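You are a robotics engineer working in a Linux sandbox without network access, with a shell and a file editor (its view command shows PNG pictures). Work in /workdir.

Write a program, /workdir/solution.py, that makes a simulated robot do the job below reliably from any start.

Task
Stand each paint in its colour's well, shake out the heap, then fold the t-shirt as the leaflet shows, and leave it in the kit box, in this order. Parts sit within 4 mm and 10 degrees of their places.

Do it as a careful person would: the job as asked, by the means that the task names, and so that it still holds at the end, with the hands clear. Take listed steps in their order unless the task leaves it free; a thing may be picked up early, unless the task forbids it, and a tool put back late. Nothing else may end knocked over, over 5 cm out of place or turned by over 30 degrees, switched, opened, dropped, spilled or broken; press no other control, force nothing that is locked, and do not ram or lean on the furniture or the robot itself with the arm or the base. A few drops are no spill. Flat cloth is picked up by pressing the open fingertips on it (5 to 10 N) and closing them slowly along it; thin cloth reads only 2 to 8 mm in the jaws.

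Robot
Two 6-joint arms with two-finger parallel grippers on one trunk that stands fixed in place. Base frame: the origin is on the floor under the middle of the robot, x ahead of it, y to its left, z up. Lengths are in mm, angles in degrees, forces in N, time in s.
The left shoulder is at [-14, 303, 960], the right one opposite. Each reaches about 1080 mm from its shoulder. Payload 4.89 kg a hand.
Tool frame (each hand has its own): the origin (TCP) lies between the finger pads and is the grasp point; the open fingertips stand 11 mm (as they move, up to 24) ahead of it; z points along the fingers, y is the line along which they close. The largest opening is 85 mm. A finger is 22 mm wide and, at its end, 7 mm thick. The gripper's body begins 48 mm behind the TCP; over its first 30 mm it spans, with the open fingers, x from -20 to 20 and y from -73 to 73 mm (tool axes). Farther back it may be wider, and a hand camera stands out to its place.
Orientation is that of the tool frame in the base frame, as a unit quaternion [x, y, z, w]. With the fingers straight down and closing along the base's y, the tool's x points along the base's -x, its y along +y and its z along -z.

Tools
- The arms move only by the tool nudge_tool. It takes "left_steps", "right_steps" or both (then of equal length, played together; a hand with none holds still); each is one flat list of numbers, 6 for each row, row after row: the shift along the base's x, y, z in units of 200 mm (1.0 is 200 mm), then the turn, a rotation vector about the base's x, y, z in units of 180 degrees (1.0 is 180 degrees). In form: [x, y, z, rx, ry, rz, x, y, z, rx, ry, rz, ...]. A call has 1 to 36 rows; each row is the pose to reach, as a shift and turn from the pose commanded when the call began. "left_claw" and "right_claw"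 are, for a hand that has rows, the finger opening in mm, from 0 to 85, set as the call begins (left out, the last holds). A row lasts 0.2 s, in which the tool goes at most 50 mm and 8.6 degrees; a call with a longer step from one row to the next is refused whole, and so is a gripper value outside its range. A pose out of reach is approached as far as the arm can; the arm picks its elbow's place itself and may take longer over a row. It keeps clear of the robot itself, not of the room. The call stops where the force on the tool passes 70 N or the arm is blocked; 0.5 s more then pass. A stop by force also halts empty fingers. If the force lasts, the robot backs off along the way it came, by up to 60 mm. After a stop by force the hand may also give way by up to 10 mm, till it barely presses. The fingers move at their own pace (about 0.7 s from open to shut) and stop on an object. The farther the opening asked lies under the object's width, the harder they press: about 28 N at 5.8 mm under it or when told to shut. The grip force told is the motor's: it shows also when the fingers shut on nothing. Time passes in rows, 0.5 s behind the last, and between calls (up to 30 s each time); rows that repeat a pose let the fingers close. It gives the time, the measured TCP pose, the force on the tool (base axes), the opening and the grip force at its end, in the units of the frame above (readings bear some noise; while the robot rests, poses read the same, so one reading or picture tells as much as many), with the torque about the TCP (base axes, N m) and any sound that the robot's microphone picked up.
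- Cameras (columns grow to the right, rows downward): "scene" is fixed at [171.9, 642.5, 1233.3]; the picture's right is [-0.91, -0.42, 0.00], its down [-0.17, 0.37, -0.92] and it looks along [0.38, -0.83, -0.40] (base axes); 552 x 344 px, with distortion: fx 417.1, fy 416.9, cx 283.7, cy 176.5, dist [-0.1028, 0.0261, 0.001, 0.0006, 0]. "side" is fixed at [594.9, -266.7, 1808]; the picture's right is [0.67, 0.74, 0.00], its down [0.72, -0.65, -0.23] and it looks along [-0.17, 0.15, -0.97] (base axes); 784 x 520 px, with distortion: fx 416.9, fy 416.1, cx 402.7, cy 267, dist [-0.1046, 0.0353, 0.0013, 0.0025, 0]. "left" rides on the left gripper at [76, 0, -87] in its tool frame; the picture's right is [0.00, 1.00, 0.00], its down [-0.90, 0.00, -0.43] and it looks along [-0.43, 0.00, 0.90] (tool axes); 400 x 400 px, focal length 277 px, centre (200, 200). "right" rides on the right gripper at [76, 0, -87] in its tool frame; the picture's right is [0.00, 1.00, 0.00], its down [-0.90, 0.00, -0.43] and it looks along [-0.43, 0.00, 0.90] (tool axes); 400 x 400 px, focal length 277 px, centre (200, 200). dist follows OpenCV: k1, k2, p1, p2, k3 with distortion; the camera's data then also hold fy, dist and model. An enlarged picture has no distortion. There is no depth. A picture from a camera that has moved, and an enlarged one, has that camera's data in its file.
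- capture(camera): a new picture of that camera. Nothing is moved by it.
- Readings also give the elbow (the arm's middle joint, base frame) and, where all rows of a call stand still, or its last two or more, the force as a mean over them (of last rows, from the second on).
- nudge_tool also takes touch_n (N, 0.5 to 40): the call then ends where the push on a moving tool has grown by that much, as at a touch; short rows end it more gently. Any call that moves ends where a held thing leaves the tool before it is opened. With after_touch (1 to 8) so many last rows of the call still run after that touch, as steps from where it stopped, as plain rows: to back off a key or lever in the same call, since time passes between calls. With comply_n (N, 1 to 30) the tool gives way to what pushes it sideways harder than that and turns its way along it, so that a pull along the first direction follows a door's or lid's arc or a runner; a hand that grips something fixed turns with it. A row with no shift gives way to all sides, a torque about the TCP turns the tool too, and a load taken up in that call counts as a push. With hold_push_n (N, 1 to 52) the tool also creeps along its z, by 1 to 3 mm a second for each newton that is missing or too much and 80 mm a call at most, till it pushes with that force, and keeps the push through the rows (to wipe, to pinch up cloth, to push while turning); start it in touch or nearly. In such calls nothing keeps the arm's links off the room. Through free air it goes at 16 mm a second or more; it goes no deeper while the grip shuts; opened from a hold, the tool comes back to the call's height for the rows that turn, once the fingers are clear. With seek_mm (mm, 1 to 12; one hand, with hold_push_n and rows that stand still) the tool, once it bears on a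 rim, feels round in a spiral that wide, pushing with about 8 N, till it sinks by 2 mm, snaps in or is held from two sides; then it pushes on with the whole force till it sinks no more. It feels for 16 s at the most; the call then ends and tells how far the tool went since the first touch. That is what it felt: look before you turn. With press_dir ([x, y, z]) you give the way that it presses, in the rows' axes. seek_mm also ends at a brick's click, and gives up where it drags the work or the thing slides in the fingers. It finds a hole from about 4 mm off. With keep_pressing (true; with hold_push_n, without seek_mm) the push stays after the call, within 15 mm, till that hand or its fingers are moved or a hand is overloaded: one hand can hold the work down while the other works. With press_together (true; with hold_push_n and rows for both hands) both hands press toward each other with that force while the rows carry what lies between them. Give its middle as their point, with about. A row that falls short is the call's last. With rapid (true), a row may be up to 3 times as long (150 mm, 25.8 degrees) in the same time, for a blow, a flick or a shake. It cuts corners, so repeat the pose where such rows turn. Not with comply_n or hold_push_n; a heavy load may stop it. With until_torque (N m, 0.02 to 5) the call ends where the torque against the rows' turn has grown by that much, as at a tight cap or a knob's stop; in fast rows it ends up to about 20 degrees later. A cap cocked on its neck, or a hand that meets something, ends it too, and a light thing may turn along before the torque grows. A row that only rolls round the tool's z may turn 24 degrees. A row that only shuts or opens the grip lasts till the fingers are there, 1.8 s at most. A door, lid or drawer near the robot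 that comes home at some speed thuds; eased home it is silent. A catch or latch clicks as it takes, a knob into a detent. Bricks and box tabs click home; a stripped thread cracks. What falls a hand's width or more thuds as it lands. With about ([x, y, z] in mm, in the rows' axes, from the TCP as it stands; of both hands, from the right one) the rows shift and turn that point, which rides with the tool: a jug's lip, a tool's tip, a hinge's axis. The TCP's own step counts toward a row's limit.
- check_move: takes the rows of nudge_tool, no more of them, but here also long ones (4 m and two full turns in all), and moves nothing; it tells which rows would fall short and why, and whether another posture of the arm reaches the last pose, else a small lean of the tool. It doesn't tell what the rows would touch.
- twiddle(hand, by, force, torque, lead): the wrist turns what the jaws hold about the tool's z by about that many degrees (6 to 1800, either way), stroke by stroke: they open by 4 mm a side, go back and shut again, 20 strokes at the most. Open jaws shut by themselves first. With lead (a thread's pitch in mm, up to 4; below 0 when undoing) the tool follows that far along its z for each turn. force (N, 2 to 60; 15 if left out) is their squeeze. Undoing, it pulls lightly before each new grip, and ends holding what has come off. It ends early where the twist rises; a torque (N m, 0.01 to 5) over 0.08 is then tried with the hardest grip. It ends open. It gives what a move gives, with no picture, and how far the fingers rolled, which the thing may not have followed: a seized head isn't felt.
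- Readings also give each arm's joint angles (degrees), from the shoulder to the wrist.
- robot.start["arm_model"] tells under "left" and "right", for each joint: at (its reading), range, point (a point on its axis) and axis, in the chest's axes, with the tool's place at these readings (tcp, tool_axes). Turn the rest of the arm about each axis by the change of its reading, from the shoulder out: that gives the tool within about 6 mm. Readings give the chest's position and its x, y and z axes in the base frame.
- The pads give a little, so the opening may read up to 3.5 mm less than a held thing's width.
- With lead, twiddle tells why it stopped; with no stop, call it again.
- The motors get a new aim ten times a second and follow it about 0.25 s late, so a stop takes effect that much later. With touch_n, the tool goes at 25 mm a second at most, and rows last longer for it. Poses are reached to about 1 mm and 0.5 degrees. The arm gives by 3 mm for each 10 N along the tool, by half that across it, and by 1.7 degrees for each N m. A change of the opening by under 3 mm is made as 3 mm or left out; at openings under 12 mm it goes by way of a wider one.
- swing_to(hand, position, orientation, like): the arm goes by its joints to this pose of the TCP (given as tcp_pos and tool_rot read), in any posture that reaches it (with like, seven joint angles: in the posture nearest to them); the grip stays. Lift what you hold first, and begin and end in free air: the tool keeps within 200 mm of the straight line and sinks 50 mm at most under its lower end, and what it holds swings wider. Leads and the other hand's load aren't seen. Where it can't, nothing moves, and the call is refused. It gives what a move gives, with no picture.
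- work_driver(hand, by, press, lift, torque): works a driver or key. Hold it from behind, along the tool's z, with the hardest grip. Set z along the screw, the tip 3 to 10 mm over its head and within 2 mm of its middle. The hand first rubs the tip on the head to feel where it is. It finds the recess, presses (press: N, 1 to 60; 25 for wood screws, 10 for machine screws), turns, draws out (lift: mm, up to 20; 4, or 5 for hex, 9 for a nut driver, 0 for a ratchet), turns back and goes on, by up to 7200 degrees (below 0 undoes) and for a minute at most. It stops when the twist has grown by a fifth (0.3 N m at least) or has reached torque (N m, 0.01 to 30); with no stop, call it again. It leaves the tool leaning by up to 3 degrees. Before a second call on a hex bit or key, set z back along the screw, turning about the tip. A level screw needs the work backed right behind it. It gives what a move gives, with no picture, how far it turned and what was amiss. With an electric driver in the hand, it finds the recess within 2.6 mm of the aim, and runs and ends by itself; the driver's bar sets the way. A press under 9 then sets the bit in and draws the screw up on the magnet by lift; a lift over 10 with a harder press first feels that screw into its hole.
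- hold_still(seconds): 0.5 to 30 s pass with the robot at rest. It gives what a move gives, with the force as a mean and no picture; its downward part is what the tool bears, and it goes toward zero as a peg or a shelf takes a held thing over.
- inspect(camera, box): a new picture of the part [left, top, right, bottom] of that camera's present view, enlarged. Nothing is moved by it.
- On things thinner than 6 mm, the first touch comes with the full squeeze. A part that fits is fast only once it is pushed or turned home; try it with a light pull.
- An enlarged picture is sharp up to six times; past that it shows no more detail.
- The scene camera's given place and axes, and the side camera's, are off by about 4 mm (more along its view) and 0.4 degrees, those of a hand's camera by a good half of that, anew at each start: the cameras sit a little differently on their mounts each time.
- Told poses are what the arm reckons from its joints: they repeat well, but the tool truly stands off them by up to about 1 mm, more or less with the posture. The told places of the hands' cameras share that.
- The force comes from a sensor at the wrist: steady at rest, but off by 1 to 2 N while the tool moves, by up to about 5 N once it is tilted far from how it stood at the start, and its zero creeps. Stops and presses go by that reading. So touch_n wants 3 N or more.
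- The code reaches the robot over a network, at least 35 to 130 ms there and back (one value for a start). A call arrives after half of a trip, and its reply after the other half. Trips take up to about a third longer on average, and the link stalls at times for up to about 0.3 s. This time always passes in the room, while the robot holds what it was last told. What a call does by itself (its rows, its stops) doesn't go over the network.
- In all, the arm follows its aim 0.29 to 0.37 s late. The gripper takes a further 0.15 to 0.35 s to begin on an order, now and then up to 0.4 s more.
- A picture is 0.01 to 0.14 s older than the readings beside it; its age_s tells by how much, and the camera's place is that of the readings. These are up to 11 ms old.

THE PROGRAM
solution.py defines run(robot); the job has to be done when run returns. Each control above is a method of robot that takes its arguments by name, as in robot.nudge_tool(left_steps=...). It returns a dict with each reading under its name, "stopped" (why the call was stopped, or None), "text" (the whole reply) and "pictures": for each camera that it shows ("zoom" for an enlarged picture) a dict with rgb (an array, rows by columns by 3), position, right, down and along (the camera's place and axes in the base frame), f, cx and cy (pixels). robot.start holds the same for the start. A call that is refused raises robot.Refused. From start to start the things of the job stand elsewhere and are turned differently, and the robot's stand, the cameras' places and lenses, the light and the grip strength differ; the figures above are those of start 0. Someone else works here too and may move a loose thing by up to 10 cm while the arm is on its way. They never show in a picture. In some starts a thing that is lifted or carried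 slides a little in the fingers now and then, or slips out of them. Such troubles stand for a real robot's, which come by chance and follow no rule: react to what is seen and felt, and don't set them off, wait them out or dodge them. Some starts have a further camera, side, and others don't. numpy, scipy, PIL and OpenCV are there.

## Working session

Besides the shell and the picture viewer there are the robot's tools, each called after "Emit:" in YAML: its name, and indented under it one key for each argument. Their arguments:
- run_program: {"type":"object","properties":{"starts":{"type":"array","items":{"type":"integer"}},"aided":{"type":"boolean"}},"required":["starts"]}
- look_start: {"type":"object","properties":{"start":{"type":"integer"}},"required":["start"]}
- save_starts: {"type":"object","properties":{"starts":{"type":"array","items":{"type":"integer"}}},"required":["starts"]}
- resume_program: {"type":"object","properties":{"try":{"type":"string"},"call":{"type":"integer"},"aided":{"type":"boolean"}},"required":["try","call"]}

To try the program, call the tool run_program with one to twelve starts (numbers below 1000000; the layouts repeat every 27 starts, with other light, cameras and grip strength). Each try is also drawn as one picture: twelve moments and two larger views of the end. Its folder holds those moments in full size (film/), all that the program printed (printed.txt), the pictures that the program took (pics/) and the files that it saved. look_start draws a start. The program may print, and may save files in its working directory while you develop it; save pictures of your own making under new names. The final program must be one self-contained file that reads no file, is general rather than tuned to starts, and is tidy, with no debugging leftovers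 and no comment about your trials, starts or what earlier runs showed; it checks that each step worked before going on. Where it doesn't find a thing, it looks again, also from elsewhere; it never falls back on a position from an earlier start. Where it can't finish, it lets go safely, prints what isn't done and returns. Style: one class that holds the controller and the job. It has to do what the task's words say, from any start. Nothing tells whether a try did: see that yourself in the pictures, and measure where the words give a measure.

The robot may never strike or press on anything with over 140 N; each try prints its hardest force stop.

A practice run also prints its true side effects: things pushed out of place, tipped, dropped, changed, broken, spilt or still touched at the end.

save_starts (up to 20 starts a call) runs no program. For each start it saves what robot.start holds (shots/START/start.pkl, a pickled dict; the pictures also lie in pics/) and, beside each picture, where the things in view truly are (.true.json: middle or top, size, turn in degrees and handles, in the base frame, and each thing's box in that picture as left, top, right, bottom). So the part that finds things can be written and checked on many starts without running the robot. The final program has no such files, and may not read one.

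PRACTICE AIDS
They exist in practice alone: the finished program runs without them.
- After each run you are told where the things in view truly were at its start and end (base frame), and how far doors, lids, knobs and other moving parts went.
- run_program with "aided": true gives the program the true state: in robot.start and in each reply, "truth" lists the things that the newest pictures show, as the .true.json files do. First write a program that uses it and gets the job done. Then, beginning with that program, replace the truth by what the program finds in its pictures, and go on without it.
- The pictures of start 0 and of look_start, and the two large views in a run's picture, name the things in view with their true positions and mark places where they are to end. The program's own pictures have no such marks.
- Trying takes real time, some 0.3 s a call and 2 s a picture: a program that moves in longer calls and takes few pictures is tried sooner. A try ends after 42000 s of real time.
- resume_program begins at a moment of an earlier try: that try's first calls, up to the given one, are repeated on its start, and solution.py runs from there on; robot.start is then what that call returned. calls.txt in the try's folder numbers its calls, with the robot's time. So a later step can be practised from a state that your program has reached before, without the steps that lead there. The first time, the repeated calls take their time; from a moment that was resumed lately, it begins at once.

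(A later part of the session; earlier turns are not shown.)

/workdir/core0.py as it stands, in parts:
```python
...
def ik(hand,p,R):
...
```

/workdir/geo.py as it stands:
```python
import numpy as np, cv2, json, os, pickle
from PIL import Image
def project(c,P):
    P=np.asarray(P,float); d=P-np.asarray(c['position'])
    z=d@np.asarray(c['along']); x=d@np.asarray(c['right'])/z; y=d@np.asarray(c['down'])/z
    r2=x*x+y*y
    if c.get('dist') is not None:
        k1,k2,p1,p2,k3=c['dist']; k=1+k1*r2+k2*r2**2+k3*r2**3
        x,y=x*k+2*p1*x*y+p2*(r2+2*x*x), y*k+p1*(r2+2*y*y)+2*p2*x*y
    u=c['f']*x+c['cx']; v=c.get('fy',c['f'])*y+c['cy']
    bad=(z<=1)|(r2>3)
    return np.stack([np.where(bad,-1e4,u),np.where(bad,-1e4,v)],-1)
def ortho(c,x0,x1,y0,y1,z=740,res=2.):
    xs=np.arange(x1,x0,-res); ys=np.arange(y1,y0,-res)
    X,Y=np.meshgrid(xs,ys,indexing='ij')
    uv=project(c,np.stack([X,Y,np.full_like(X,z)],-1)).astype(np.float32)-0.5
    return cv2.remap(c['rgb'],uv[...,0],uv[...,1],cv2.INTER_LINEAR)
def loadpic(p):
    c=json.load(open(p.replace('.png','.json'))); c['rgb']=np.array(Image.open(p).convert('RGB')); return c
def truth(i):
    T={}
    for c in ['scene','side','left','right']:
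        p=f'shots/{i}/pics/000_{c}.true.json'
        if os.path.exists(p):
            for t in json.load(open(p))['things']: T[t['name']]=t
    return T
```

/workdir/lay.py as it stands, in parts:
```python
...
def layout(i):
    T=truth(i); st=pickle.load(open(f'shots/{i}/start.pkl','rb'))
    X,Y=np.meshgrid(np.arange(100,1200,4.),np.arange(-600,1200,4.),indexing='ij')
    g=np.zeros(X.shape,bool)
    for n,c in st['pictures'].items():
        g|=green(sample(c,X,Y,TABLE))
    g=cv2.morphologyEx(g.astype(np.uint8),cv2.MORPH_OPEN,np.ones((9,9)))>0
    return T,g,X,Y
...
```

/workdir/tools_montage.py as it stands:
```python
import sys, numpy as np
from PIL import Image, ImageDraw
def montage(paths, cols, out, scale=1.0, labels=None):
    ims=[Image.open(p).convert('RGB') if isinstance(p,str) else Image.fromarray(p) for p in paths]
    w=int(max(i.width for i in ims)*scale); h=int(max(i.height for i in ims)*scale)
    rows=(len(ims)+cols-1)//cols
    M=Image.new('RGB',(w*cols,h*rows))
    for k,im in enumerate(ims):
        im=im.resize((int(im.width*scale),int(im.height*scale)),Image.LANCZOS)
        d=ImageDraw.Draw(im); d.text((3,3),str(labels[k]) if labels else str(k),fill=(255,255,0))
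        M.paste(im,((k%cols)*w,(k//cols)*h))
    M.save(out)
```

View /workdir/view/a.png

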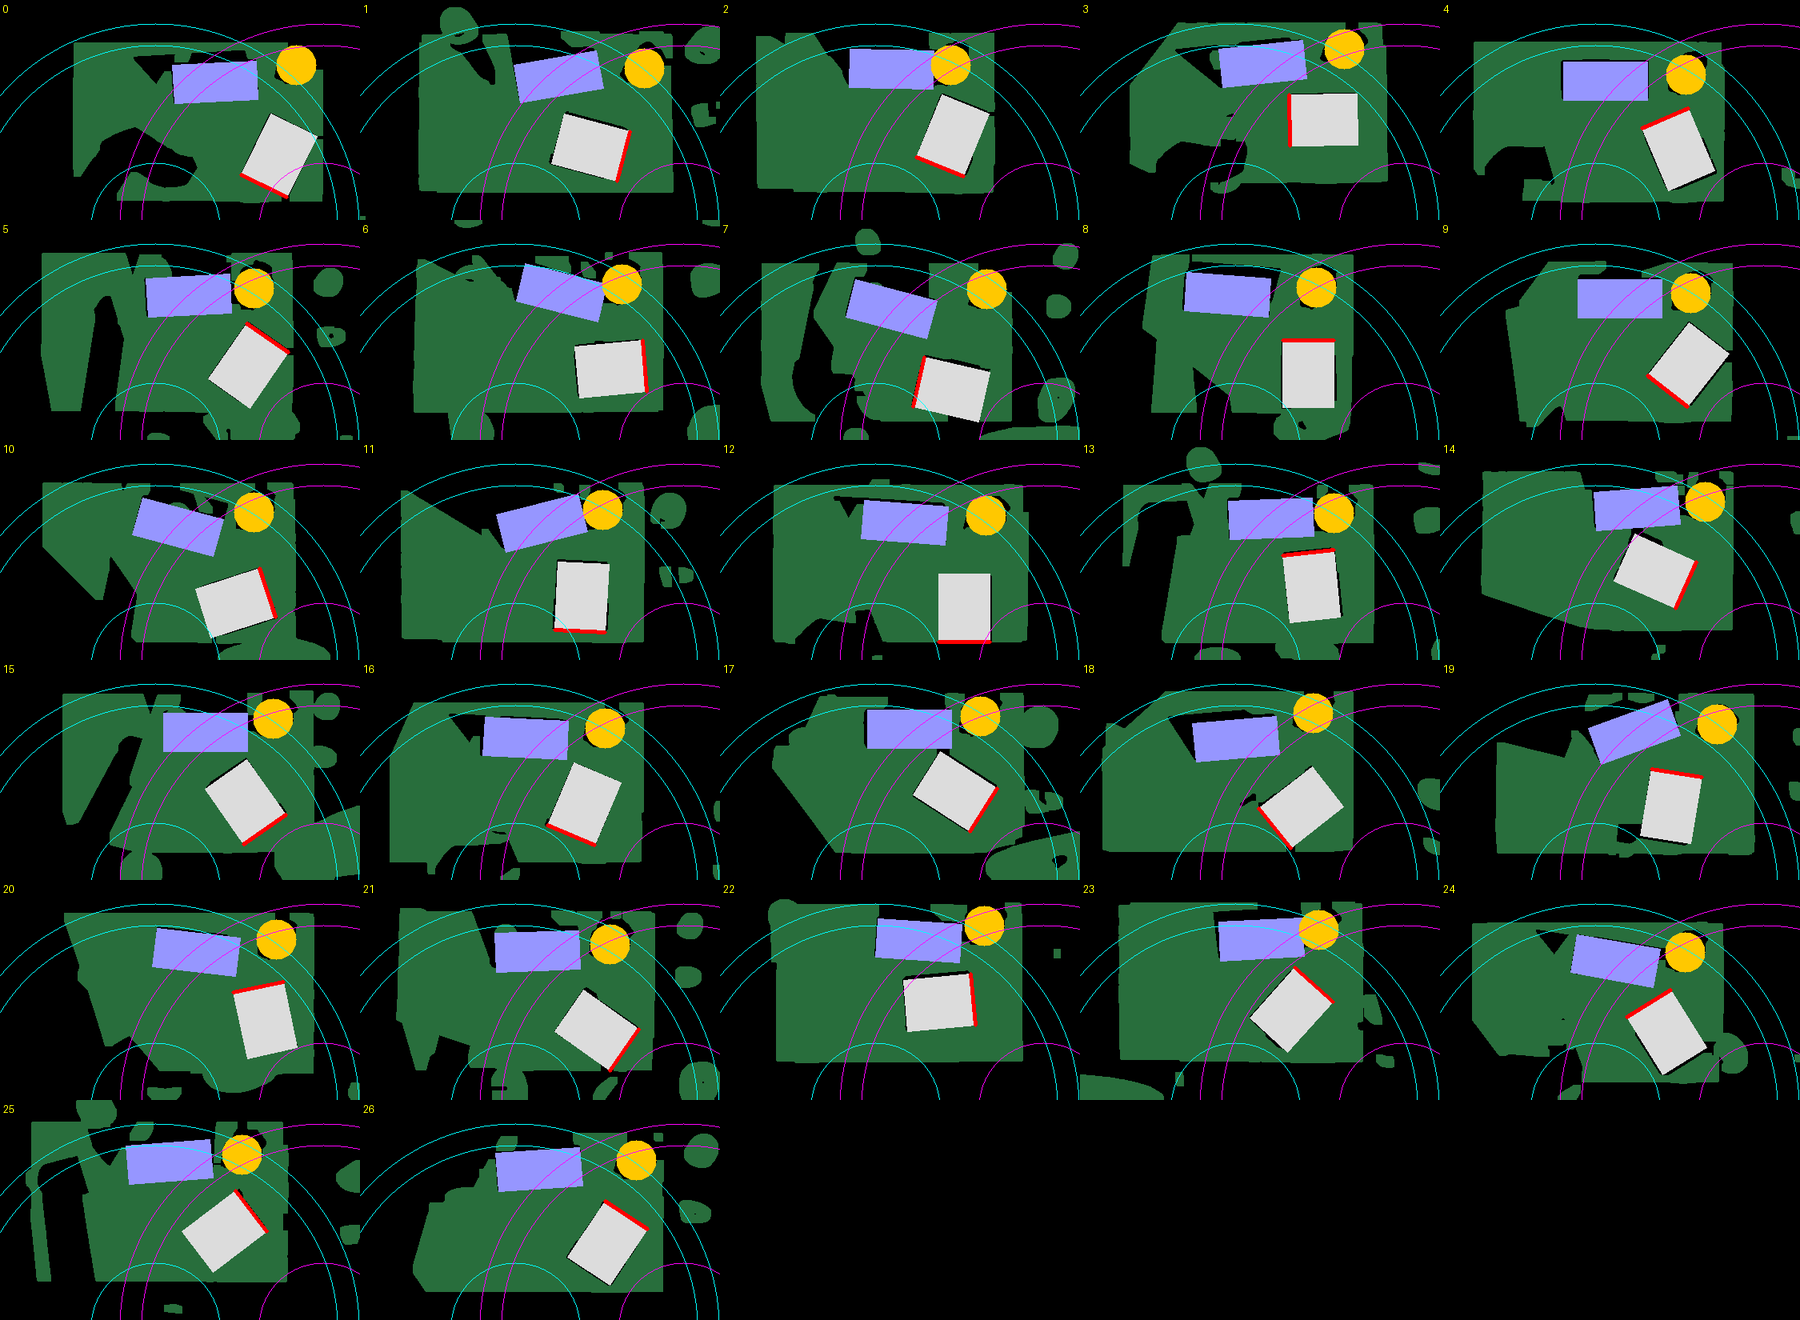

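```bash
cd /workdir && grep -h "shirt \[\[" runs/004_start1/printed.txt | cut -c1-150 | tail -4; for d in runs/006*; do echo $d $(grep -h "shirt \[\[" $d/printed.txt | tail -1 | cut -c1-150); done; python -c "
from tools_montage import montage
montage(['runs/004_start1/pics/%s.png'%s for s in ('010_scene','012_scene','018_scene','017_left','020_left','023_left')],3,'view/a.png',1.1)
"
```

```text
    shirt [[439.0, 188.0, 955.0], [499.0, 197.0, 1106.0], [482.0, 147.0, 1380.0], [502.0, 240.0, 960.0]] [422.0, 143.0, 1168.0] 0.1 1409.0
    shirt [[459.0, 152.0, 955.0], [513.0, 177.0, 1106.0], [482.0, 146.0, 1380.0], [524.0, 207.0, 958.0]] [430.0, 134.0, 1167.0] 0.09 1408.0
    shirt [[457.0, 148.0, 953.0], [512.0, 174.0, 1106.0], [482.0, 145.0, 1380.0], [520.0, 205.0, 957.0]] [429.0, 136.0, 1167.0] 0.09 1408.0
    shirt [[460.0, 150.0, 953.0], [514.0, 175.0, 1107.0], [482.0, 146.0, 1380.0], [522.0, 207.0, 957.0]] [432.0, 135.0, 1167.0] 0.09 1408.0
runs/006_start0 shirt [[505, 115, 742], [518, -18, 742], [265, 44, 744], [525, -48, 744]] [449.0, -8.0, 742.0] 0.34 793.0
runs/006_start1 shirt [[538, 337, 742], [608, 228, 741], [320, 325, 752], [597, 333, 741]] [516.0, 263.0, 742.0] 0.29 814.0
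runs/006_start12 shirt [[497, 120, 742], [550, 104, 745], [265, 149, 745], [542, 164, 741]] [464.0, 77.0, 757.0] 0.28 807.0
runs/006_start13 shirt [[533, 325, 742], [571, 292, 763], [270, 234, 747], [573, 226, 741]] [458.0, 172.0, 761.0] 0.29 813.0
runs/006_start14 shirt [[558, 451, 742], [641, 334, 768], [338, 362, 752], [597, 341, 741]] [538.0, 381.0, 742.0] 0.3 803.0
runs/006_start18 shirt [[854, 31, 741], [927, 36, 741], [989, -72, 741], [879, 112, 741]] [1017.0, 10.0, 745.0] 0.21 849.0
runs/006_start19 shirt [[577, 332, 743], [624, 262, 752], [319, 241, 744], [621, 203, 741]] [516.0, 274.0, 751.0] 0.31 808.0
runs/006_start2 shirt [[559, 334, 743], [636, 193, 779], [332, 254, 747], [559, 216, 741]] [541.0, 270.0, 741.0] 0.33 797.0
runs/006_start22 shirt [[557, 377, 742], [690, 331, 778], [384, 340, 753], [692, 374, 741]] [597.0, 387.0, 749.0] 0.29 798.0
runs/006_start23 shirt [[869, 10, 741], [942, 9, 741], [994, -104, 741], [901, 88, 745]] [1029.0, -25.0, 745.0] 0.21 849.0
runs/006_start7 shirt [[532, 698, 751], [264, 573, 742], [286, 366, 767], [462, 453, 741]] [458.0, 320.0, 742.0] 0.67 803.0
runs/006_start8 shirt [[689, 222, 742], [635, 284, 798], [337, 214, 748], [644, 290, 741]] [550.0, 188.0, 763.0] 0.25 807.0
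```

View /workdir/view/a.png

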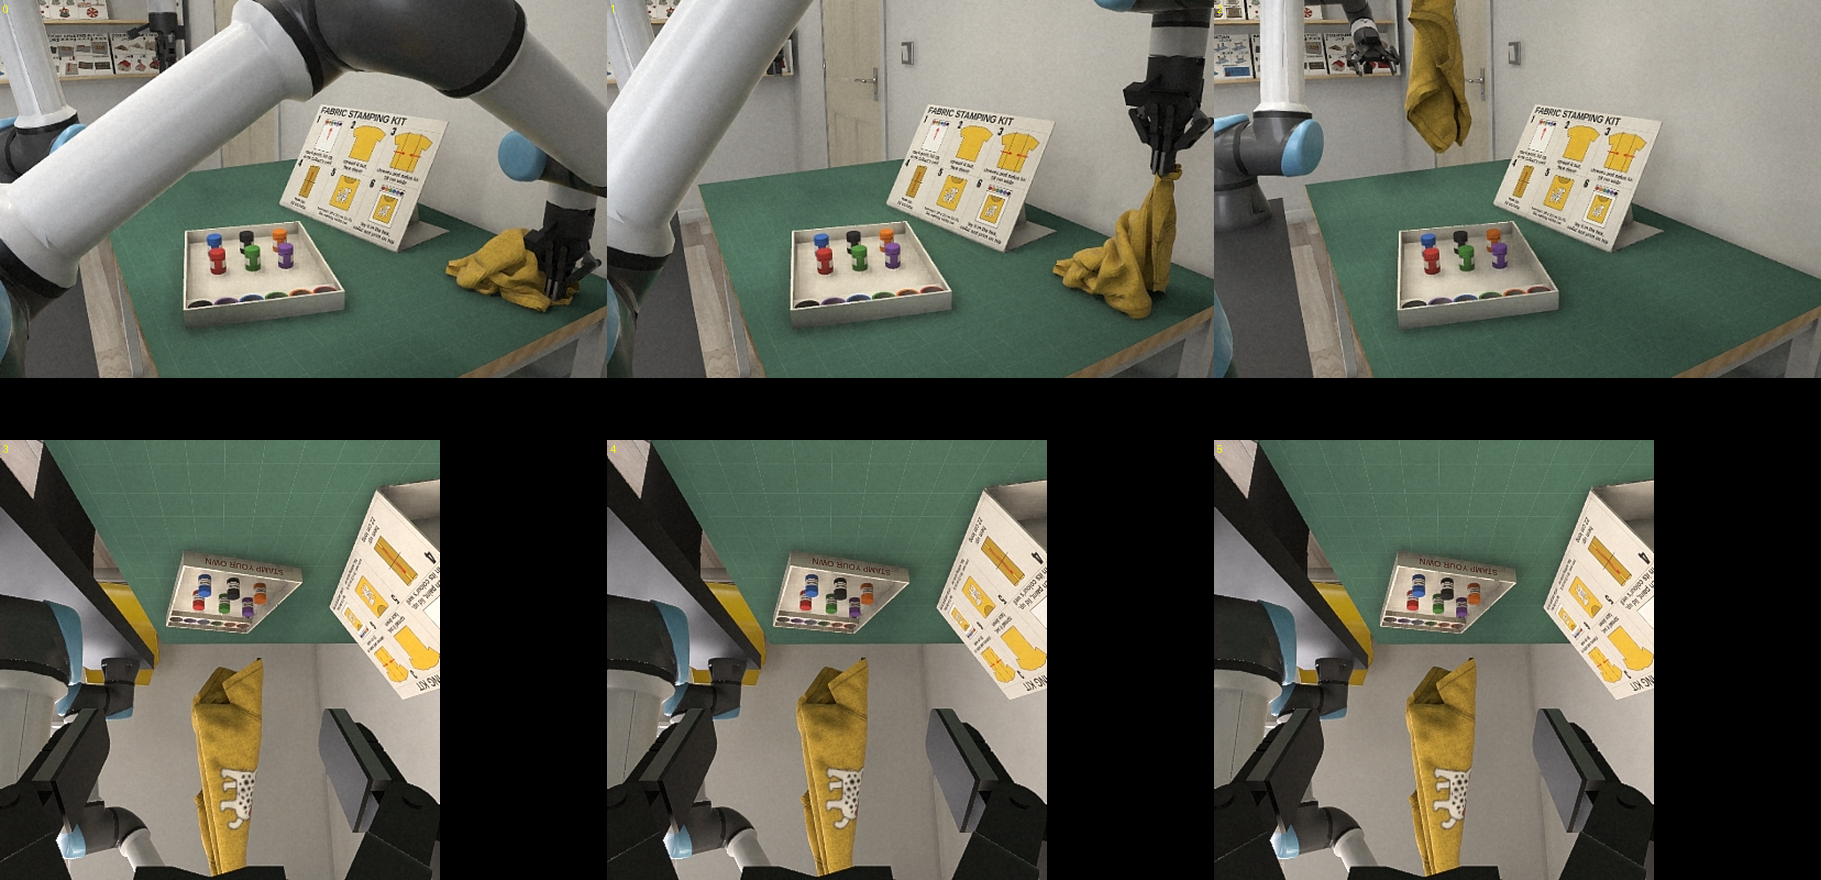

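```bash
cd /workdir && ls runs/006_start7/film runs/006_start7/pics/*.png; python -c "
from tools_montage import montage
import glob
montage(sorted(glob.glob('runs/006_start7/film/*.png'))[6:],3,'view/a.png',0.8)
"
```

```text
runs/006_start7/pics/000_left.png
runs/006_start7/pics/000_right.png
runs/006_start7/pics/000_scene.png
runs/006_start7/pics/000_side.png
runs/006_start7/pics/002_left.png
runs/006_start7/pics/003_right.png
runs/006_start7/pics/008_right.png
runs/006_start7/pics/012_left.png
runs/006_start7/pics/013_scene.png
runs/006_start7/pics/015_left.png
runs/006_start7/pics/016_side.png
runs/006_start7/pics/021_left.png
runs/006_start7/pics/025_scene.png
runs/006_start7/pics/026_side.png
runs/006_start7/pics/028_scene.png
runs/006_start7/pics/030_side.png
runs/006_start7/pics/035_left.png
runs/006_start7/pics/036_zoom.png

runs/006_start7/film:
00_0s.png
01_6s.png
02_18s.png
03_18s.png
04_19s.png
05_25s.png
06_33s.png
07_33s.png
08_36s.png
09_36s.png
10_42s.png
11_46s.png
```

View /workdir/view/a.png

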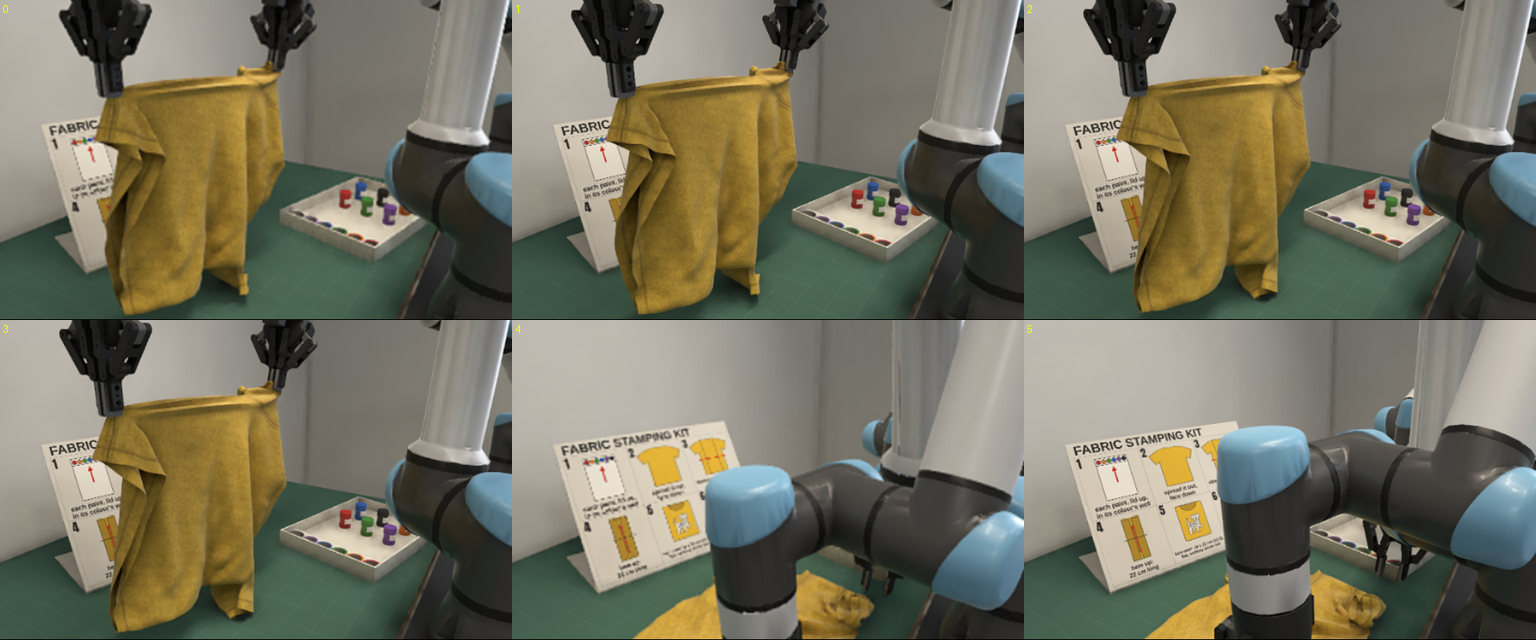

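```bash
cd /workdir && python -c "
import pickle,numpy as np
for i in range(27):
    s=pickle.load(open(f'shots/{i}/start.pkl','rb')); p=s['pictures']
    print(i,'side' in p and np.round(p['side']['position']).tolist(), np.round(p['scene']['position']).tolist(), s['left_tcp_pos'], s['right_tcp_pos'])
"; grep -h "stretch\|both up" runs/006_start7/printed.txt | cut -c1-200; sed -n 1,60p core0.py | grep -n "def ik" -A28
```

```text
0 [595.0, -267.0, 1808.0] [172.0, 642.0, 1233.0] [557.9, -52.8, 1081.5] [589.4, -524.6, 1054.2]
1 [216.0, 113.0, 1764.0] [164.0, -717.0, 1152.0] [581.8, 362.4, 1041.2] [537.1, -161.4, 1046.1]
2 [553.0, 25.0, 1797.0] [214.0, -656.0, 1107.0] [575.3, 315.7, 1070.8] [550.2, -249.5, 1054.3]
3 [813.0, -107.0, 1766.0] [337.0, 792.0, 1270.0] [683.1, 162.6, 989.6] [533.9, -337.2, 1087.8]
4 [728.0, -53.0, 1817.0] [195.0, 1261.0, 1399.0] [651.7, 270.2, 1034.3] [658.5, -321.6, 1034.5]
5 [99.0, 70.0, 2085.0] [-6.0, 732.0, 1191.0] [548.0, 247.3, 1087.0] [520.1, -209.5, 1082.6]
6 [237.0, -37.0, 1732.0] [473.0, -781.0, 1202.0] [672.2, 267.8, 1022.9] [670.9, -268.4, 1027.0]
7 [-51.0, 24.0, 2120.0] [91.0, 940.0, 1169.0] [620.1, 277.8, 1023.6] [599.0, -318.1, 1000.5]
8 [572.0, 428.0, 1836.0] [-77.0, 843.0, 1296.0] [674.8, 380.5, 1060.2] [662.8, -208.6, 986.6]
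9 [733.0, 50.0, 1823.0] [123.0, 1200.0, 1179.0] [534.1, 170.1, 1060.3] [677.6, -393.0, 1009.3]
10 [404.0, 196.0, 1827.0] [49.0, 872.0, 1217.0] [604.1, 253.5, 1012.2] [518.8, -212.3, 1088.8]
11 [292.0, -63.0, 1740.0] [202.0, -636.0, 1222.0] [552.7, 257.0, 1037.4] [530.9, -180.0, 1033.7]
12 [642.0, 11.0, 1847.0] [155.0, 876.0, 1099.0] [519.8, 209.9, 1063.0] [648.3, -403.1, 1087.3]
13 [257.0, 94.0, 1766.0] [34.0, 738.0, 1264.0] [635.4, 319.3, 1011.6] [674.3, -233.3, 981.5]
14 [327.0, 208.0, 1719.0] [70.0, -522.0, 1123.0] [488.2, 396.2, 985.8] [672.7, -181.8, 1012.6]
15 [131.0, -78.0, 2065.0] [26.0, 691.0, 1047.0] [593.4, 157.8, 983.9] [623.1, -289.1, 1003.4]
16 [725.0, 96.0, 1788.0] [198.0, 953.0, 1057.0] [546.3, 290.5, 990.7] [598.3, -228.4, 1083.4]
17 [316.0, -94.0, 1724.0] [-42.0, 1096.0, 1190.0] [661.1, 272.4, 1034.4] [520.1, -209.6, 1073.0]
18 [654.0, 260.0, 1798.0] [295.0, -610.0, 1130.0] [682.3, 335.9, 1028.4] [590.5, -150.4, 1010.7]
19 [545.0, 139.0, 1840.0] [554.0, -852.0, 1155.0] [523.4, 200.6, 990.6] [677.9, -249.8, 1025.9]
20 [690.0, -187.0, 1839.0] [-168.0, 950.0, 1345.0] [560.2, 21.8, 1057.9] [525.1, -460.4, 1017.9]
21 [85.0, 33.0, 2064.0] [43.0, -575.0, 1184.0] [574.5, 287.3, 990.2] [598.9, -254.1, 1004.3]
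22 [339.0, 184.0, 1778.0] [232.0, -597.0, 1224.0] [623.1, 465.8, 1056.9] [543.6, -137.1, 1071.3]
23 [712.0, 51.0, 1802.0] [148.0, -572.0, 1147.0] [566.2, 452.6, 1017.7] [631.2, -125.3, 983.8]
24 [710.0, -54.0, 1782.0] [180.0, 1021.0, 1114.0] [579.9, 234.2, 1048.7] [544.0, -137.4, 1045.0]
25 [278.0, 239.0, 1749.0] [216.0, 927.0, 1171.0] [637.9, 433.7, 1051.3] [536.3, -162.8, 984.1]
26 [326.0, -113.0, 1790.0] [139.0, 862.0, 1144.0] [645.1, 274.0, 1025.5] [616.8, -297.6, 1017.5]
[28.4s real 678] both up L[480, 396, 971, -60, 0, -3] o2.1 F[0.4, -0.5, 0.7] R[484, 346, 1233, -46, 13, 23] o2.3 F[-0.6, -1.7, -0.7]
[33.0s real 763] stretch 185 L[462, 660, 1129, -90, 0, -1] o2.1 F[0.1, -18.5, -0.6] R[460, 301, 1130, 90, 5, 10] o2.3 F[-0.8, 18.6, 0.5]
14:def ik(hand,p,R):
15-    M=np.diag([1.,1 if hand=='left' else -1,1])
16-    z=M@R[:,2]; x=M@R[:,0]; w=M@np.asarray(p,float)-242*z-A(60,420,960)
17-    r=np.hypot(w[0],w[1])
18-    if r<140: return None
19-    phi=np.arctan2(w[1],w[0])+np.arcsin(134/r)
20-    u=A(np.cos(phi),np.sin(phi),0); n=np.cross(UP,u)
21-    a=unit(np.cross(z,n)); w1=w-100*a
22-    d=np.hypot(w1@u,w1[2])
23-    c=(d*d-425**2-392**2)/(2*425*392)
24-    if abs(c)>1: return None
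25-    q3=np.arccos(c); q1=np.arctan2(w1@u,w1[2])-np.arctan2(392*np.sin(q3),425+392*np.cos(q3))
26-    q4=q1+q3+np.pi/2-np.arctan2(a@u,a[2])
27-    q5=np.arccos(z@n)
28-    q6=np.arctan2(np.cross(-a,x)@-z,-a@x)
29-    return np.degrees([-phi,q1,q3,q4,q5,q6]),817-d
30-class Core:
31-    def __init__(self,robot):
32-        self.robot=robot; self.state=robot.start; self.t0=time.time()
33-    def call(self,name,**kw):
34-        r=getattr(self.robot,name)(**kw)
35-        if 'left_tcp_pos' in r: self.state=r
36-        if r.get('truth'): self.truth={t['name']:t for t in r['truth']}
37-        if r.get('stopped'): print('  stopped:',r['stopped'])
38-        return r
39-    def pos(self,h): return np.array(self.state[h+'_tcp_pos'],float)
40-    def rot(self,h): return Rot.from_quat(self.state[h+'_tool_rot']).as_matrix()
41-    def log(self,s):
42-        st=self.state
```

```bash
cd /workdir && cat > core2.py <<'E'
import time
import cv2
import numpy as np
from scipy.spatial.transform import Rotation

TABLE = 740.0
SIDE = {"left": 1, "right": -1}
UP = np.array([0.0, 0.0, 1.0])
RISE = np.array([0.0, 0.0, 1.0, 0.0, 0.0, 0.0])
CAMERA = np.array([76.0, 0.0, -87.0])
HALF = np.array([(0, 9), (49, 0), (137, 15), (241, 64), (195, 158), (150, 137), (150, 396)], float)
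OUTLINE = np.concatenate([HALF, HALF[:0:-1] * (-1, 1)])


def vec(*values):
    return np.array(values, float)


def norm(v):
    return np.linalg.norm(v, axis=-1)


def unit(v):
    v = np.asarray(v, float)
    return v / np.maximum(norm(v), 1e-9)[..., None]


def heading(angle):
    return np.stack([np.cos(np.radians(angle)), np.sin(np.radians(angle))], -1)


def bearing(v):
    return np.degrees(np.arctan2(v[..., 1], v[..., 0]))


def wrap(angle, period=360):
    return (angle + period / 2) % period - period / 2


def pose(xy, z, yaw=0, lean=0, toward=None):
    return vec(xy[0], xy[1], z, yaw, *(lean * heading(yaw if toward is None else toward)))


def axes(q):
    zero = np.zeros_like(q[..., 3])
    lean = Rotation.from_rotvec(np.stack([q[..., 5], -q[..., 4], zero], -1), degrees=True)
    yaw = Rotation.from_rotvec(np.stack([zero, zero, q[..., 3]], -1), degrees=True)
    return (lean * yaw).as_matrix() * vec(-1, 1, -1)


def foot(hand):
    return vec(60, 420 * SIDE[hand], 960)


def outward(hand, xy):
    return bearing(np.asarray(xy)[..., :2] - foot(hand)[:2])


def arm(hand, poses):
    """Stretch, wrist roll and a chain of balls (x, y, z, radius) of the arm for each pose."""
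    q = np.atleast_2d(poses)
    frame, tcp, base = axes(q), q[:, :3], np.tile(foot(hand), (len(q), 1))
    x, z = frame[..., 0], frame[..., 2]
    w3 = tcp - 242 * z
    radius = norm((w3 - base)[:, :2])
    pan = bearing(w3 - base) + SIDE[hand] * np.degrees(np.arcsin(np.minimum(134 / radius, 1)))
    ahead = np.c_[heading(pan), np.zeros(len(q))]
    link = unit(np.cross(z, np.cross(UP, ahead)))
    n = SIDE[hand] * np.cross(UP, ahead)
    w2 = w3 - 100 * link
    w1 = w2 + 134 * n
    stretch = np.where(radius > 170, norm(w1 - base), 0.0)
    roll = np.degrees(np.arctan2((np.cross(z, link) * x).sum(1), -(link * x).sum(1)))
    bend = np.arccos(np.clip((stretch**2 + 425**2 - 392**2) / (850 * stretch + 1e-9), -1, 1))
    lift = (np.arctan2(((w1 - base) * ahead).sum(1), (w1 - base)[:, 2]) - bend)[:, None]
    elbow = base + 425 * (np.sin(lift) * ahead + np.cos(lift) * UP)
    links = [(base - 160 * UP, base + 10 * UP, 65), (base, base - 150 * n, 60),
             (base - 138 * n, elbow - 138 * n, 50), (elbow - 150 * n, elbow, 58),
             (elbow, w1, 42), (w1 + 20 * n, w2, 42), (w2 - 20 * link, w3, 42),
             (w3 - 20 * z, tcp - 75 * z, 42), (tcp + frame @ CAMERA, tcp + frame @ vec(40, 0, -110), 25),
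             (tcp + frame @ vec(0, 45, -55), tcp + frame @ vec(0, -45, -55), 22)]
    balls = [np.c_[a + (b - a) * f, np.full(len(q), r)] for a, b, r in links for f in np.linspace(0, 1, 6)]
    return stretch, roll, np.stack(balls, 1)


def gap(a, b):
    return (norm(a[:, :, None, :3] - b[:, None, :, :3]) - a[:, :, None, 3] - b[:, None, :, 3]).min((1, 2))


def reach(hand, xy, z, yaw, toward=None, least=0):
    """The pose at this place with the least lean that the arm can take, or None."""
    leans = np.outer(np.arange(least, 80, 2.0), (1, -1)).ravel()
    q = np.tile(pose(xy, z, yaw), (len(leans), 1))
    q[:, 4:] = leans[:, None] * heading(outward(hand, xy) if toward is None else toward)
    stretch = arm(hand, q)[0]
    fits = np.flatnonzero((stretch > 215) & (stretch < 805))
    return q[fits[0]] if len(fits) else None


def project(view, points):
    d = np.asarray(points, np.float32) - np.float32(view["position"])
    depth = d @ np.float32(view["along"])
    x, y = (d @ np.float32(view[k]) / np.maximum(depth, 1) for k in ("right", "down"))
    r2 = x * x + y * y
    if view.get("dist") is not None:
        k1, k2, p1, p2, k3 = view["dist"]
        k = 1 + k1 * r2 + k2 * r2**2 + k3 * r2**3
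        x, y = x * k + 2 * p1 * x * y + p2 * (r2 + 2 * x * x), y * k + p1 * (r2 + 2 * y * y) + 2 * p2 * x * y
    uv = np.stack([view["f"] * x + view["cx"], view.get("fy", view["f"]) * y + view["cy"]], -1)
    uv[(depth <= 1) | (r2 > 3)] = -1e4
    return uv.astype(np.float32)


def sample(view, xy, z, image=None):
    uv = project(view, np.concatenate([xy, np.full_like(xy[..., :1], z)], -1)) - 0.5
    return cv2.remap(view["rgb"] if image is None else image, uv[..., 0], uv[..., 1], cv2.INTER_LINEAR)


def chroma(image):
    image = cv2.GaussianBlur(image.astype(np.float32), (0, 0), 1)
    return image / (image.sum(-1, keepdims=True) + 12)


def green(image):
    c = chroma(image)
    return c[..., 1] - c[..., 0] > 0.06


def yellow(image):
    c = chroma(image)
    return (c[..., 0] - c[..., 2] > 0.2) & (c[..., 1] - c[..., 2] > 0.12)


def grid(low, high, cell):
    return np.stack(np.meshgrid(*(np.arange(a, b, cell, dtype=np.float32) for a, b in zip(low, high)), indexing="ij"), -1)


def disc(size):
    return cv2.getStructuringElement(cv2.MORPH_ELLIPSE, (size, size))


def along(polygon, step):
    return np.concatenate([np.linspace(a, b, int(norm(b - a) / step) + 1, endpoint=False)
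                           for a, b in zip(polygon, np.roll(polygon, -1, 0))])


class Core:
    def __init__(self, robot):
        self.robot = robot
        self.state = robot.start
        self.t0 = time.time()
        self.truth = {t['name']: t for t in robot.start.get('truth', [])}
        self.file = open('log.txt', 'w')

    def note(self, *a):
        print(*a, file=self.file, flush=True)

    def log(self, s):
        st = self.state
        self.note(f"[{st['t']:.1f}s real {time.time()-self.t0:.0f}] {s} " + ' '.join(f"{h[0].upper()}{self.at(h).round().astype(int).tolist()} o{st[h+'_opening']} F{st[h+'_force']}" for h in SIDE))

    def shirt(self):
        t = self.truth.get('yellow t-shirt')
        if t: self.note('    shirt', np.int32(t['own_corners']).tolist(), t['neck'], t['lies_open'], t['top_z'])
        return t

    def call(self, name, **args):
        reply = getattr(self.robot, name)(**args)
        if "left_tcp_pos" in reply:
            self.state = reply
        if reply.get('truth'): self.truth.update({t['name']: t for t in reply['truth']})
        if reply.get('stopped'): self.note('  stopped:', reply['stopped'][:90])
        return reply

    def at(self, hand):
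        frame = Rotation.from_quat(self.state[hand + "_tool_rot"]).as_matrix()
        lean = np.degrees(np.arccos(np.clip(-frame[2, 2], -1, 1))) * unit(frame[:2, 2])
        ahead = Rotation.from_rotvec([-lean[1], lean[0], 0], degrees=True).apply(-frame[:, 0])
        joints = self.state[hand + "_joint angles"]
        near = SIDE[hand] * (joints[6] - joints[0])
        return vec(*self.state[hand + "_tcp_pos"], near + wrap(bearing(ahead) - near), *lean)

    def force(self, hand):
        return vec(*self.state[hand + "_force"])

    def play(self, paths, claws=None, **options):
        origins = {hand: self.at(hand) for hand in paths}
        for first in range(0, len(next(iter(paths.values()))), 36):
            args = dict(options)
            for hand, path in paths.items():
                origin, rows = path[first - 1] if first else origins[hand], np.array(path[first:first + 36])
                turns = Rotation.from_matrix(axes(rows) @ axes(origin).T).as_rotvec() / np.pi
                args[hand + "_steps"] = np.c_[(rows - origin)[:, :3] / 200, turns].ravel().tolist()
                if claws and hand in claws:
                    args[hand + "_claw"] = float(claws[hand])
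            reply = self.call("nudge_tool", **args)
            if reply["stopped"]:
                return reply
        for h in paths:
            e = self.at(h) - paths[h][-1]
            if np.abs(e).max() > 6 and 'hold_push_n' not in options: self.note('  SHORT', h, e.round())
        return reply

    def move(self, goals, step=45, claws=None, wait=0, rest=0, **options):
        goals = {hand: goal if isinstance(goal, list) else [goal] for hand, goal in goals.items()}
        paths = {hand: [self.at(hand)] * (wait + 1) for hand in goals}
        turn = 8.2 * max(1, step / 45)
        for k in range(max(map(len, goals.values()))):
            legs = {hand: goal[min(k, len(goal) - 1)] - paths[hand][-1] for hand, goal in goals.items()}
            rows = int(1 + max(max(norm(d[:3]) / step, (abs(d[3]) + norm(d[4:])) / turn) for d in legs.values()))
            for hand, leg in legs.items():
                paths[hand] += list(paths[hand][-1] + np.outer(np.arange(1, rows + 1) / rows, leg))
        if step > 48:
            options["rapid"] = True
        return self.play({hand: path[1:] + path[-1:] * rest for hand, path in paths.items()}, claws, **options)

    def grip(self, claws, rows=1, **options):
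        for hand, opening in claws.items():
            options.update({hand + "_claw": float(opening), hand + "_steps": [0.0] * 6 * rows})
        return self.call("nudge_tool", **options)

    def snap(self, camera):
        return self.call("capture", camera=camera)["pictures"][camera]

    def zoom(self, camera, box):
        return self.call("inspect", camera=camera, box=[int(b) for b in box])["pictures"]["zoom"]

    def over(self, xy, height, yaw=0, lean=-12):
        q = pose(xy, TABLE + height, yaw, lean)
        q[:3] -= axes(q) @ CAMERA
        return q
E
cat > exp.py <<'E'

FAST = 85
#  start: lay end, slack, fold order, closing, hem pinch
VAR = {0: ('back', 5, 'cuff', 'perp', 'perp'), 20: ('plain', 5, 'hem', 'perp', 'wide'), 12: ('back', 30, 'three', 'perp', 'wide'),
       6: ('plain', 30, 'cuff', 'para', 'perp'), 3: ('back', 5, 'hem', 'para', 'wide'), 8: ('fling', 5, 'three', 'para', 'perp'),
       23: ('back', 15, 'cuff', 'perp', 'wide'), 14: ('plain', 15, 'hem', 'perp', 'perp'), 18: ('fling', 15, 'three', 'perp', 'perp'),
       7: ('back', 15, 'three', 'para', 'wide'), 1: ('fling', 5, 'cuff', 'para', 'wide'), 13: ('back', 5, 'hem', 'perp', 'perp')}
BOXES = {0: (421, -195), 20: (499, -127), 12: (359, -24), 6: (454, -55), 3: (600, -18), 8: (429, 59), 23: (550, 143), 14: (543, 123), 18: (461, 93), 7: (353, 42), 1: (463, 46), 13: (469, 41)}
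MAP = grid((100, -100), (1100, 1200), 4)


class Exp(Core):
    def yaw_near(self, hand, xy, yaw, period=360):
        mid = outward(hand, xy) + SIDE[hand] * 15
        return mid + wrap(yaw - mid, period)

    def flat(self, hand, xy, yaw, slack=25, width=30, period=180):
        """Pose with both fingertips on the table at xy."""
        best = None
        for turn in sorted(np.arange(-90, 91, 10), key=abs):
            y = self.yaw_near(hand, xy, yaw + turn, period)
            q = reach(hand, xy, TABLE + 24, y, y)
            if q is None: continue
            lean = norm(q[4:])
            if lean: q = reach(hand, xy, TABLE + 24, y, y, least=lean + 2)
            if q is None: continue
            cost = lean + abs(turn) * 0.5 + max(0, abs(turn) - slack)
            if best is None or cost < best[0]: best = cost, q
            if cost == 0: break
        q = best[1]
        lean = np.radians(norm(q[4:]))
        q[2] = TABLE + 11 * np.sin(lean)
        if lean: q[:2] += 11 * np.cos(lean) * unit(q[4:]) * min(1, lean / 0.15)
        q[:3] -= (24 - 13 * (width / 85) ** 2.6) * axes(q)[:, 2]
        return q

    def pinch(self, hand, q, width=30, via=(), layers=2):
        for attempt in range(2):
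            self.move({hand: [*via, q + 60 * RISE]}, claws={hand: width}, step=FAST, rest=1)
            via = ()
            zero = self.force(hand)[2]
            self.move({hand: [q + 12 * RISE, q + 5 * RISE, q + (0.5 * layers - attempt) * RISE]}, step=30)
            for _ in range(3):
                push = self.force(hand)[2] - zero
                self.log('pressed %.1f' % push)
                if push > 3: break
                self.move({hand: self.at(hand) - 1.5 * RISE})
            if width > 40 or attempt: self.grip({hand: 0}, 2, hold_push_n=7)
            else: self.grip({hand: 0})
            self.log('pinched')
            if self.state[hand + '_opening'] > 1.6: return True
        return False

    def spot(self, view):
        free = cv2.morphologyEx(green(sample(view, MAP, TABLE)).astype(np.uint8), cv2.MORPH_CLOSE, disc(3))
        self.room = 4 * (cv2.distanceTransform(free, cv2.DIST_L2, 5) - cv2.distanceTransform(1 - free, cv2.DIST_L2, 5))
        shape = along(OUTLINE + np.where(OUTLINE[:, 1:] > 300, (0, 15), 0), 30)
        places = grid((190, 150), (500, 750), 10).reshape(-1, 2)
        best = None
        for angle in range(-40, 21, 10):
            frame = np.array([heading(angle + 90), heading(angle)])
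            cell = np.int32((places[:, None] + shape @ frame - MAP[0, 0]) / 4)
            room = self.room[cell[..., 0].clip(0, 249), cell[..., 1].clip(0, 324)].min(1)
            far = norm(places + vec(-220, 420) @ frame - foot('right')[:2])
            near = norm(places + vec(0, 70) @ frame - foot('left')[:2])
            cost = 10 * np.maximum(28 - room, 0) + np.maximum(far - 960, 0) * 2 + np.maximum(far - 850, 0) * 0.2 + 0.5 * np.maximum(330 - near, 0) + abs(angle) * 0.5 - 0.2 * np.minimum(room, 50)
            k = cost.argmin()
            if best is None or cost[k] < best[0]: best = cost[k], places[k], angle, room[k], far[k], near[k]
        self.note('spot', best)
        self.neck, self.angle = best[1].astype(float), best[2]

    def pair(self, v, z, span):
        """Both hands across the working place, v from the collar line."""
        mid = self.neck + v * heading(self.angle)
        goals = {}
        for hand, s in SIDE.items():
            xy = mid + s * span / 2 * heading(self.angle + 90)
            yaw = self.yaw_near(hand, xy, self.angle - 90 * s - self.inward[hand])
            goals[hand] = reach(hand, xy, z, yaw, least=24 if hand == 'right' else 0)
        return goals

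    def apart(self):
        return norm((self.at('left') - self.at('right'))[:3])

    def shake(self, hands, way):
        now = {hand: self.at(hand) for hand in hands}
        self.play({hand: [now[hand] + k * vec(*way, 0, 0, 0) for k in (1, 0, 1, 0, 1, 0, 0)] for hand in hands}, rapid=True)

    def stretch(self, slack):
        q = self.at('left'); way = vec(*heading(self.angle + 90), 0, 0, 0, 0)
        r = self.move({'left': q + 90 * way}, step=10, touch_n=4); self.log('taut %d' % self.apart())
        span = self.apart() - 6 - slack
        self.move(self.pair(220, 1190, span))
        return span

    def lay(self, span, depth, end='plain'):
        top = TABLE + depth + 24
        v0 = 72 + depth + 25
        way = [(v0, top + 25), (v0 - 45, top - 20), (72 + 35, TABLE + 70)]
        way += {'plain': [(72, TABLE + 36)], 'fling': [(72, TABLE + 36)], 'back': [(40, TABLE + 85), (72, TABLE + 36)], 'high': [(72, TABLE + 50)]}[end]
        way = [self.pair(v, z, span) for v, z in way]
        self.move(way[0], rest=2)
        if end != 'high': self.snap('scene'); self.shirt()
        self.move({hand: [w[hand] for w in way[1:]] for hand in SIDE}, step=90 if end == 'fling' else 35); self.log('laid')

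    def view(self, via=(), others={}, zoom=True):
        q = self.over(self.neck + 200 * heading(self.angle), 640)
        self.move({'left': [*via, q], **others}, claws={'left': 85}, step=FAST, rest=1)
        view = self.snap('left'); self.log('view')
        if zoom: self.zoom('left', (60, 0, 340, 270))
        return view, self.shirt()

    def release(self, hands, width=32):
        self.move({hand: self.at(hand) + 60 * RISE for hand in hands}, claws={hand: width for hand in hands}, wait=4, step=30)

    def carry(self, pick, place, yaw, width=30, arch=0.35, drop=8, layers=2, peek=False):
        q = self.flat('left', pick, yaw, width=width)
        self.pinch('left', q, width, layers=layers)
        d = norm(place - pick); path = []
        for f in np.linspace(0, 1, int(d / 25) + 2)[1:]:
            p = reach('left', pick + (place - pick) * f, TABLE + 24 + drop * f + max(arch * d, 14) * np.sin(np.pi * f), q[3])
            p[:2] -= 23 * axes(p)[:2, 2]
            path.append(p)
        if peek:
            k = int(len(path) * .65)
            self.move({'left': path[:k]}); self.snap('scene'); self.snap('side'); path = path[k:]
        self.move({'left': path}); self.log('carried')
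        self.release(['left']); self.snap('side'); self.shirt()

    def mask(self, view, xy):
        m = yellow(sample(view, xy, TABLE + 5)).astype(np.uint8)
        n, label, stats, _ = cv2.connectedComponentsWithStats(m)
        return label == 1 + stats[1:, 4].argmax()

    def run(self):
        box = self.truth['kit box']; t = self.shirt()
        k = min(BOXES, key=lambda k: norm(vec(*BOXES[k]) - box['centre'][:2])); end, slack, order, closing, hemgrip = VAR[k]; self.note('variant', k, VAR[k])
        ctr = vec(*t['centre'][:2]); a = bearing(vec(*t['neck'][:2]) - ctr)
        self.move({'left': self.over((470, 520), 720), 'right': reach('right', ctr + vec(-110, -60), 1080, 0)}, step=FAST, rest=1)
        self.spot(self.snap('left')); self.snap('right'); t = self.shirt()
        out = a + 10
        q = self.flat('right', vec(*t['own_corners'][2][:2]) - 26 * heading(out), out)
        self.inward = {'right': wrap(out + 180 - q[3]), 'left': 0}
        if not self.pinch('right', q, via=[q + 150 * RISE]): return
        hang = vec(500, 30); yaw = -60
        eye = lambda b: pose(hang - 200 * heading(b), 990, b, 60)
        self.move({'right': [reach('right', ctr - vec(0, 40), 1000, q[3]), reach('right', ctr - vec(90, 60), 1310, q[3], margin_z(ctr)), reach('right', (hang[0] + 60, ctr[1] - 60), 1400, -30), reach('right', hang, 1460, yaw)]})
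        self.shake(['right'], (0, 0, -70)); self.log('shaken')
        self.move({'left': [pose((600, 420), 1080, -60, 30), eye(-115)]}, step=FAST, rest=3)
        self.snap('left'); self.shirt()
        self.move({'left': eye(-75)}, rest=1); self.snap('left'); self.snap('scene'); t = self.shirt()
        tip = vec(*min(t['own_corners'], key=lambda p: p[2]))
        g = pose(tip[:2], tip[2] + 16, -85, 60); g[:3] -= 4 * axes(g)[:, 2]
        self.move({'left': [g - vec(*(80 * heading(-85)), 10, 0, 0, 0), g]}, step=35); self.snap('left'); self.shirt()
        self.grip({'left': 0}); self.log('air grasp'); self.snap('left')
        span = self.apart() - 10
        goal = self.pair(220, 1190, span)
        mid = {'right': reach('right', (hang + goal['right'][:2]) / 2 - vec(0, 60), 1370, -80), 'left': (self.at('left') + goal['left']) / 2 + vec(0, 0, 0, 0, 0, 0)}
        self.move({hand: [mid[hand], goal[hand]] for hand in SIDE}); self.log('pair')
        span = self.stretch(5)
        self.shake(list(SIDE), (-70, 0, 25)); self.snap('scene'); self.shirt()
        self.lay(span, 320, 'high')
        self.release(['left'], 40)
        view, t = self.view()
        p = vec(*t['own_corners'][3][:2])
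        if norm(p - self.neck - 72 * heading(self.angle) - span / 2 * heading(self.angle + 90)) < 70: self.note('had the cuff already')
        xy = grid(p - 45, p + 45, 2); m = yellow(sample(view, xy, TABLE + 4)) & (norm(xy - p) < 45)
        inw = unit(xy[m].mean(0) - p)
        q = self.flat('left', p + 26 * inw, bearing(inw)); self.inward['left'] = wrap(bearing(inw) - q[3])
        if not self.pinch('left', q): return
        span = min(norm((self.at('left') - self.at('right'))[:2]), 400)
        goal = self.pair(220, 1190, span)
        self.move({hand: [self.at(hand) + 110 * RISE, goal[hand]] for hand in SIDE}); self.log('pair')
        span = self.stretch(slack)
        self.shake(list(SIDE), (-70, 0, 25))
        self.lay(span, 335, end)
        self.release(list(SIDE))
        view, t = self.view(via=[self.at('left') + 100 * RISE], others={'right': [self.at('right') + vec(0, -120, 150, 0, 0, 0), pose((450, -250), 1100, 0)]})
        if t['lies_open'] < 0.55: return
        C = np.array(t['own_corners'])[:, :2]
        hem, cuffs = C[:2].mean(0), C[2:].mean(0)
        ev = unit(hem - cuffs); eu = vec(-ev[1], ev[0]); o = cuffs - 64 * ev
        P = lambda u, v: o + u * eu + v * ev
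        U = lambda p: vec((p - o) @ eu, (p - o) @ ev)
        corner = lambda s, lo: max(C[lo:lo + 2], key=lambda p: s * (p @ eu))
        self.note('frame', [U(p).round() for p in C])
        for s in (1, -1):
            c = corner(s, 0)
            if s * U(c)[0] < 135:
                g = c - 18 * s * eu - 18 * ev
                self.carry(g, P(s * 137, 382), bearing(s * eu + ev), arch=0, drop=2)
                view, t = self.view(zoom=False); C = np.array(t['own_corners'])[:, :2]
        yaw = bearing(ev) + (0 if closing == 'perp' else 90)
        top, foot_ = (88, 88) if hemgrip == 'perp' else (92, 80)
        length = (U(C[0])[1] + U(C[1])[1]) / 2
        for s in (-1, 1):
            hp = U(corner(s, 0)) - (s * 12, 22); cp = U(corner(s, 2)) + (-s * 34, 33)
            def mirror(p, a, b):
                a, b = vec(s * a, 0), vec(s * b, 396); d = unit(b - a)
                return P(*(2 * (a + d * ((p - a) @ d)) - p))
            H = (P(*hp), mirror(hp, top, foot_)); K = (P(*cp), mirror(cp, top, foot_))
            if order == 'cuff': steps = [K, H]
            elif order == 'hem': steps = [H, K]
            else:
                first = mirror(cp, top, 135)
                steps = [(K[0], first), H, (first, K[1])]
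            for i, (pick, place) in enumerate(steps):
                if i == 1:
                    C2 = np.array(self.truth['yellow t-shirt']['own_corners'])[:, :2]
                    j = min(range(4), key=lambda j: norm(C[j] - corner(s, 2 if order == 'hem' else 0)))
                    pick = pick + C2[j] - C[j]
                self.carry(pick, place, yaw, drop=8 if s < 0 else 12, layers=2 if i < 2 else 5)
            view, t = self.view(); C = np.array(t['own_corners'])[:, :2] if s > 0 else np.array([p if (p - o) @ eu > 100 else c for p, c in zip(np.array(t['own_corners'])[:, :2], C)])
        uv = grid((-150, -80), (150, 470), 2); m = self.mask(view, o + uv[..., :1] * eu + uv[..., 1:] * ev)
        centre = uv[m][:, 0].mean(); band = m & (abs(uv[..., 0] - centre) < 60)
        v0, v1 = np.percentile(uv[band][:, 1], [0.5, 99.5]); self.note('strip', centre, v0, v1, m.sum() * 4 / (v1 - v0))
        inset = 8 if hemgrip == 'perp' else 18
        self.carry(P(centre, v1 - inset), P(centre, 2 * (v0 + 216) - v1 + inset), bearing(ev) + (90 if hemgrip == 'perp' else 0), width=36 if hemgrip == 'perp' else 64, drop=16, layers=3, peek=True)
        view, t = self.view()
        m = self.mask(view, o + uv[..., :1] * eu + uv[..., 1:] * ev)
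        centre = uv[m][:, 0].mean(); band = m & (abs(uv[..., 0] - centre) < 30)
        v0, v1 = np.percentile(uv[band][:, 1], [0.5, 99.5]); self.note('packet', centre, v0, v1, m.sum() * 4 / (v1 - v0))
        box = self.truth['kit box']; ey = heading(box['yaw'] + 90); c = vec(*box['centre'][:2]) - 25 * ey
        turn = wrap(bearing(ey) - bearing(ev))
        options = [(y, y + d) for y in (bearing(ev) + 90, bearing(ev) - 90) for d in (turn - 360, turn, turn + 360)]
        pick = P(centre, v1 - 14)
        y0, y1 = min(options, key=lambda y: max(abs(y[0] - outward('left', pick) - 15), abs(y[1] - outward('left', c) - 12), 125) + abs(y[1] - y[0]) * .05)
        q = self.flat('left', pick, y0, width=50, period=360)
        self.pinch('left', q, 50, layers=8)
        top = lambda v, z, y: reach('left', P(centre, v), TABLE + 24 + z, y)
        self.move({'left': [top(v1 - 60, 90, y0), top(v1 - 150, 200, y0), top(v1 - 170, 320, y0)]}, step=35); self.snap('scene'); self.shirt()
        inbox = lambda d, z: reach('left', c + d * ey, TABLE + 5 + 24 + z, y1)
        self.move({'left': inbox(112, 320)}, step=35, rest=2); self.snap('scene'); self.snap('side'); self.log('over box')
        self.move({'left': [inbox(112, 225), inbox(75, 175), inbox(-60, 50), inbox(-96, 14)]}, step=25); self.log('in box')
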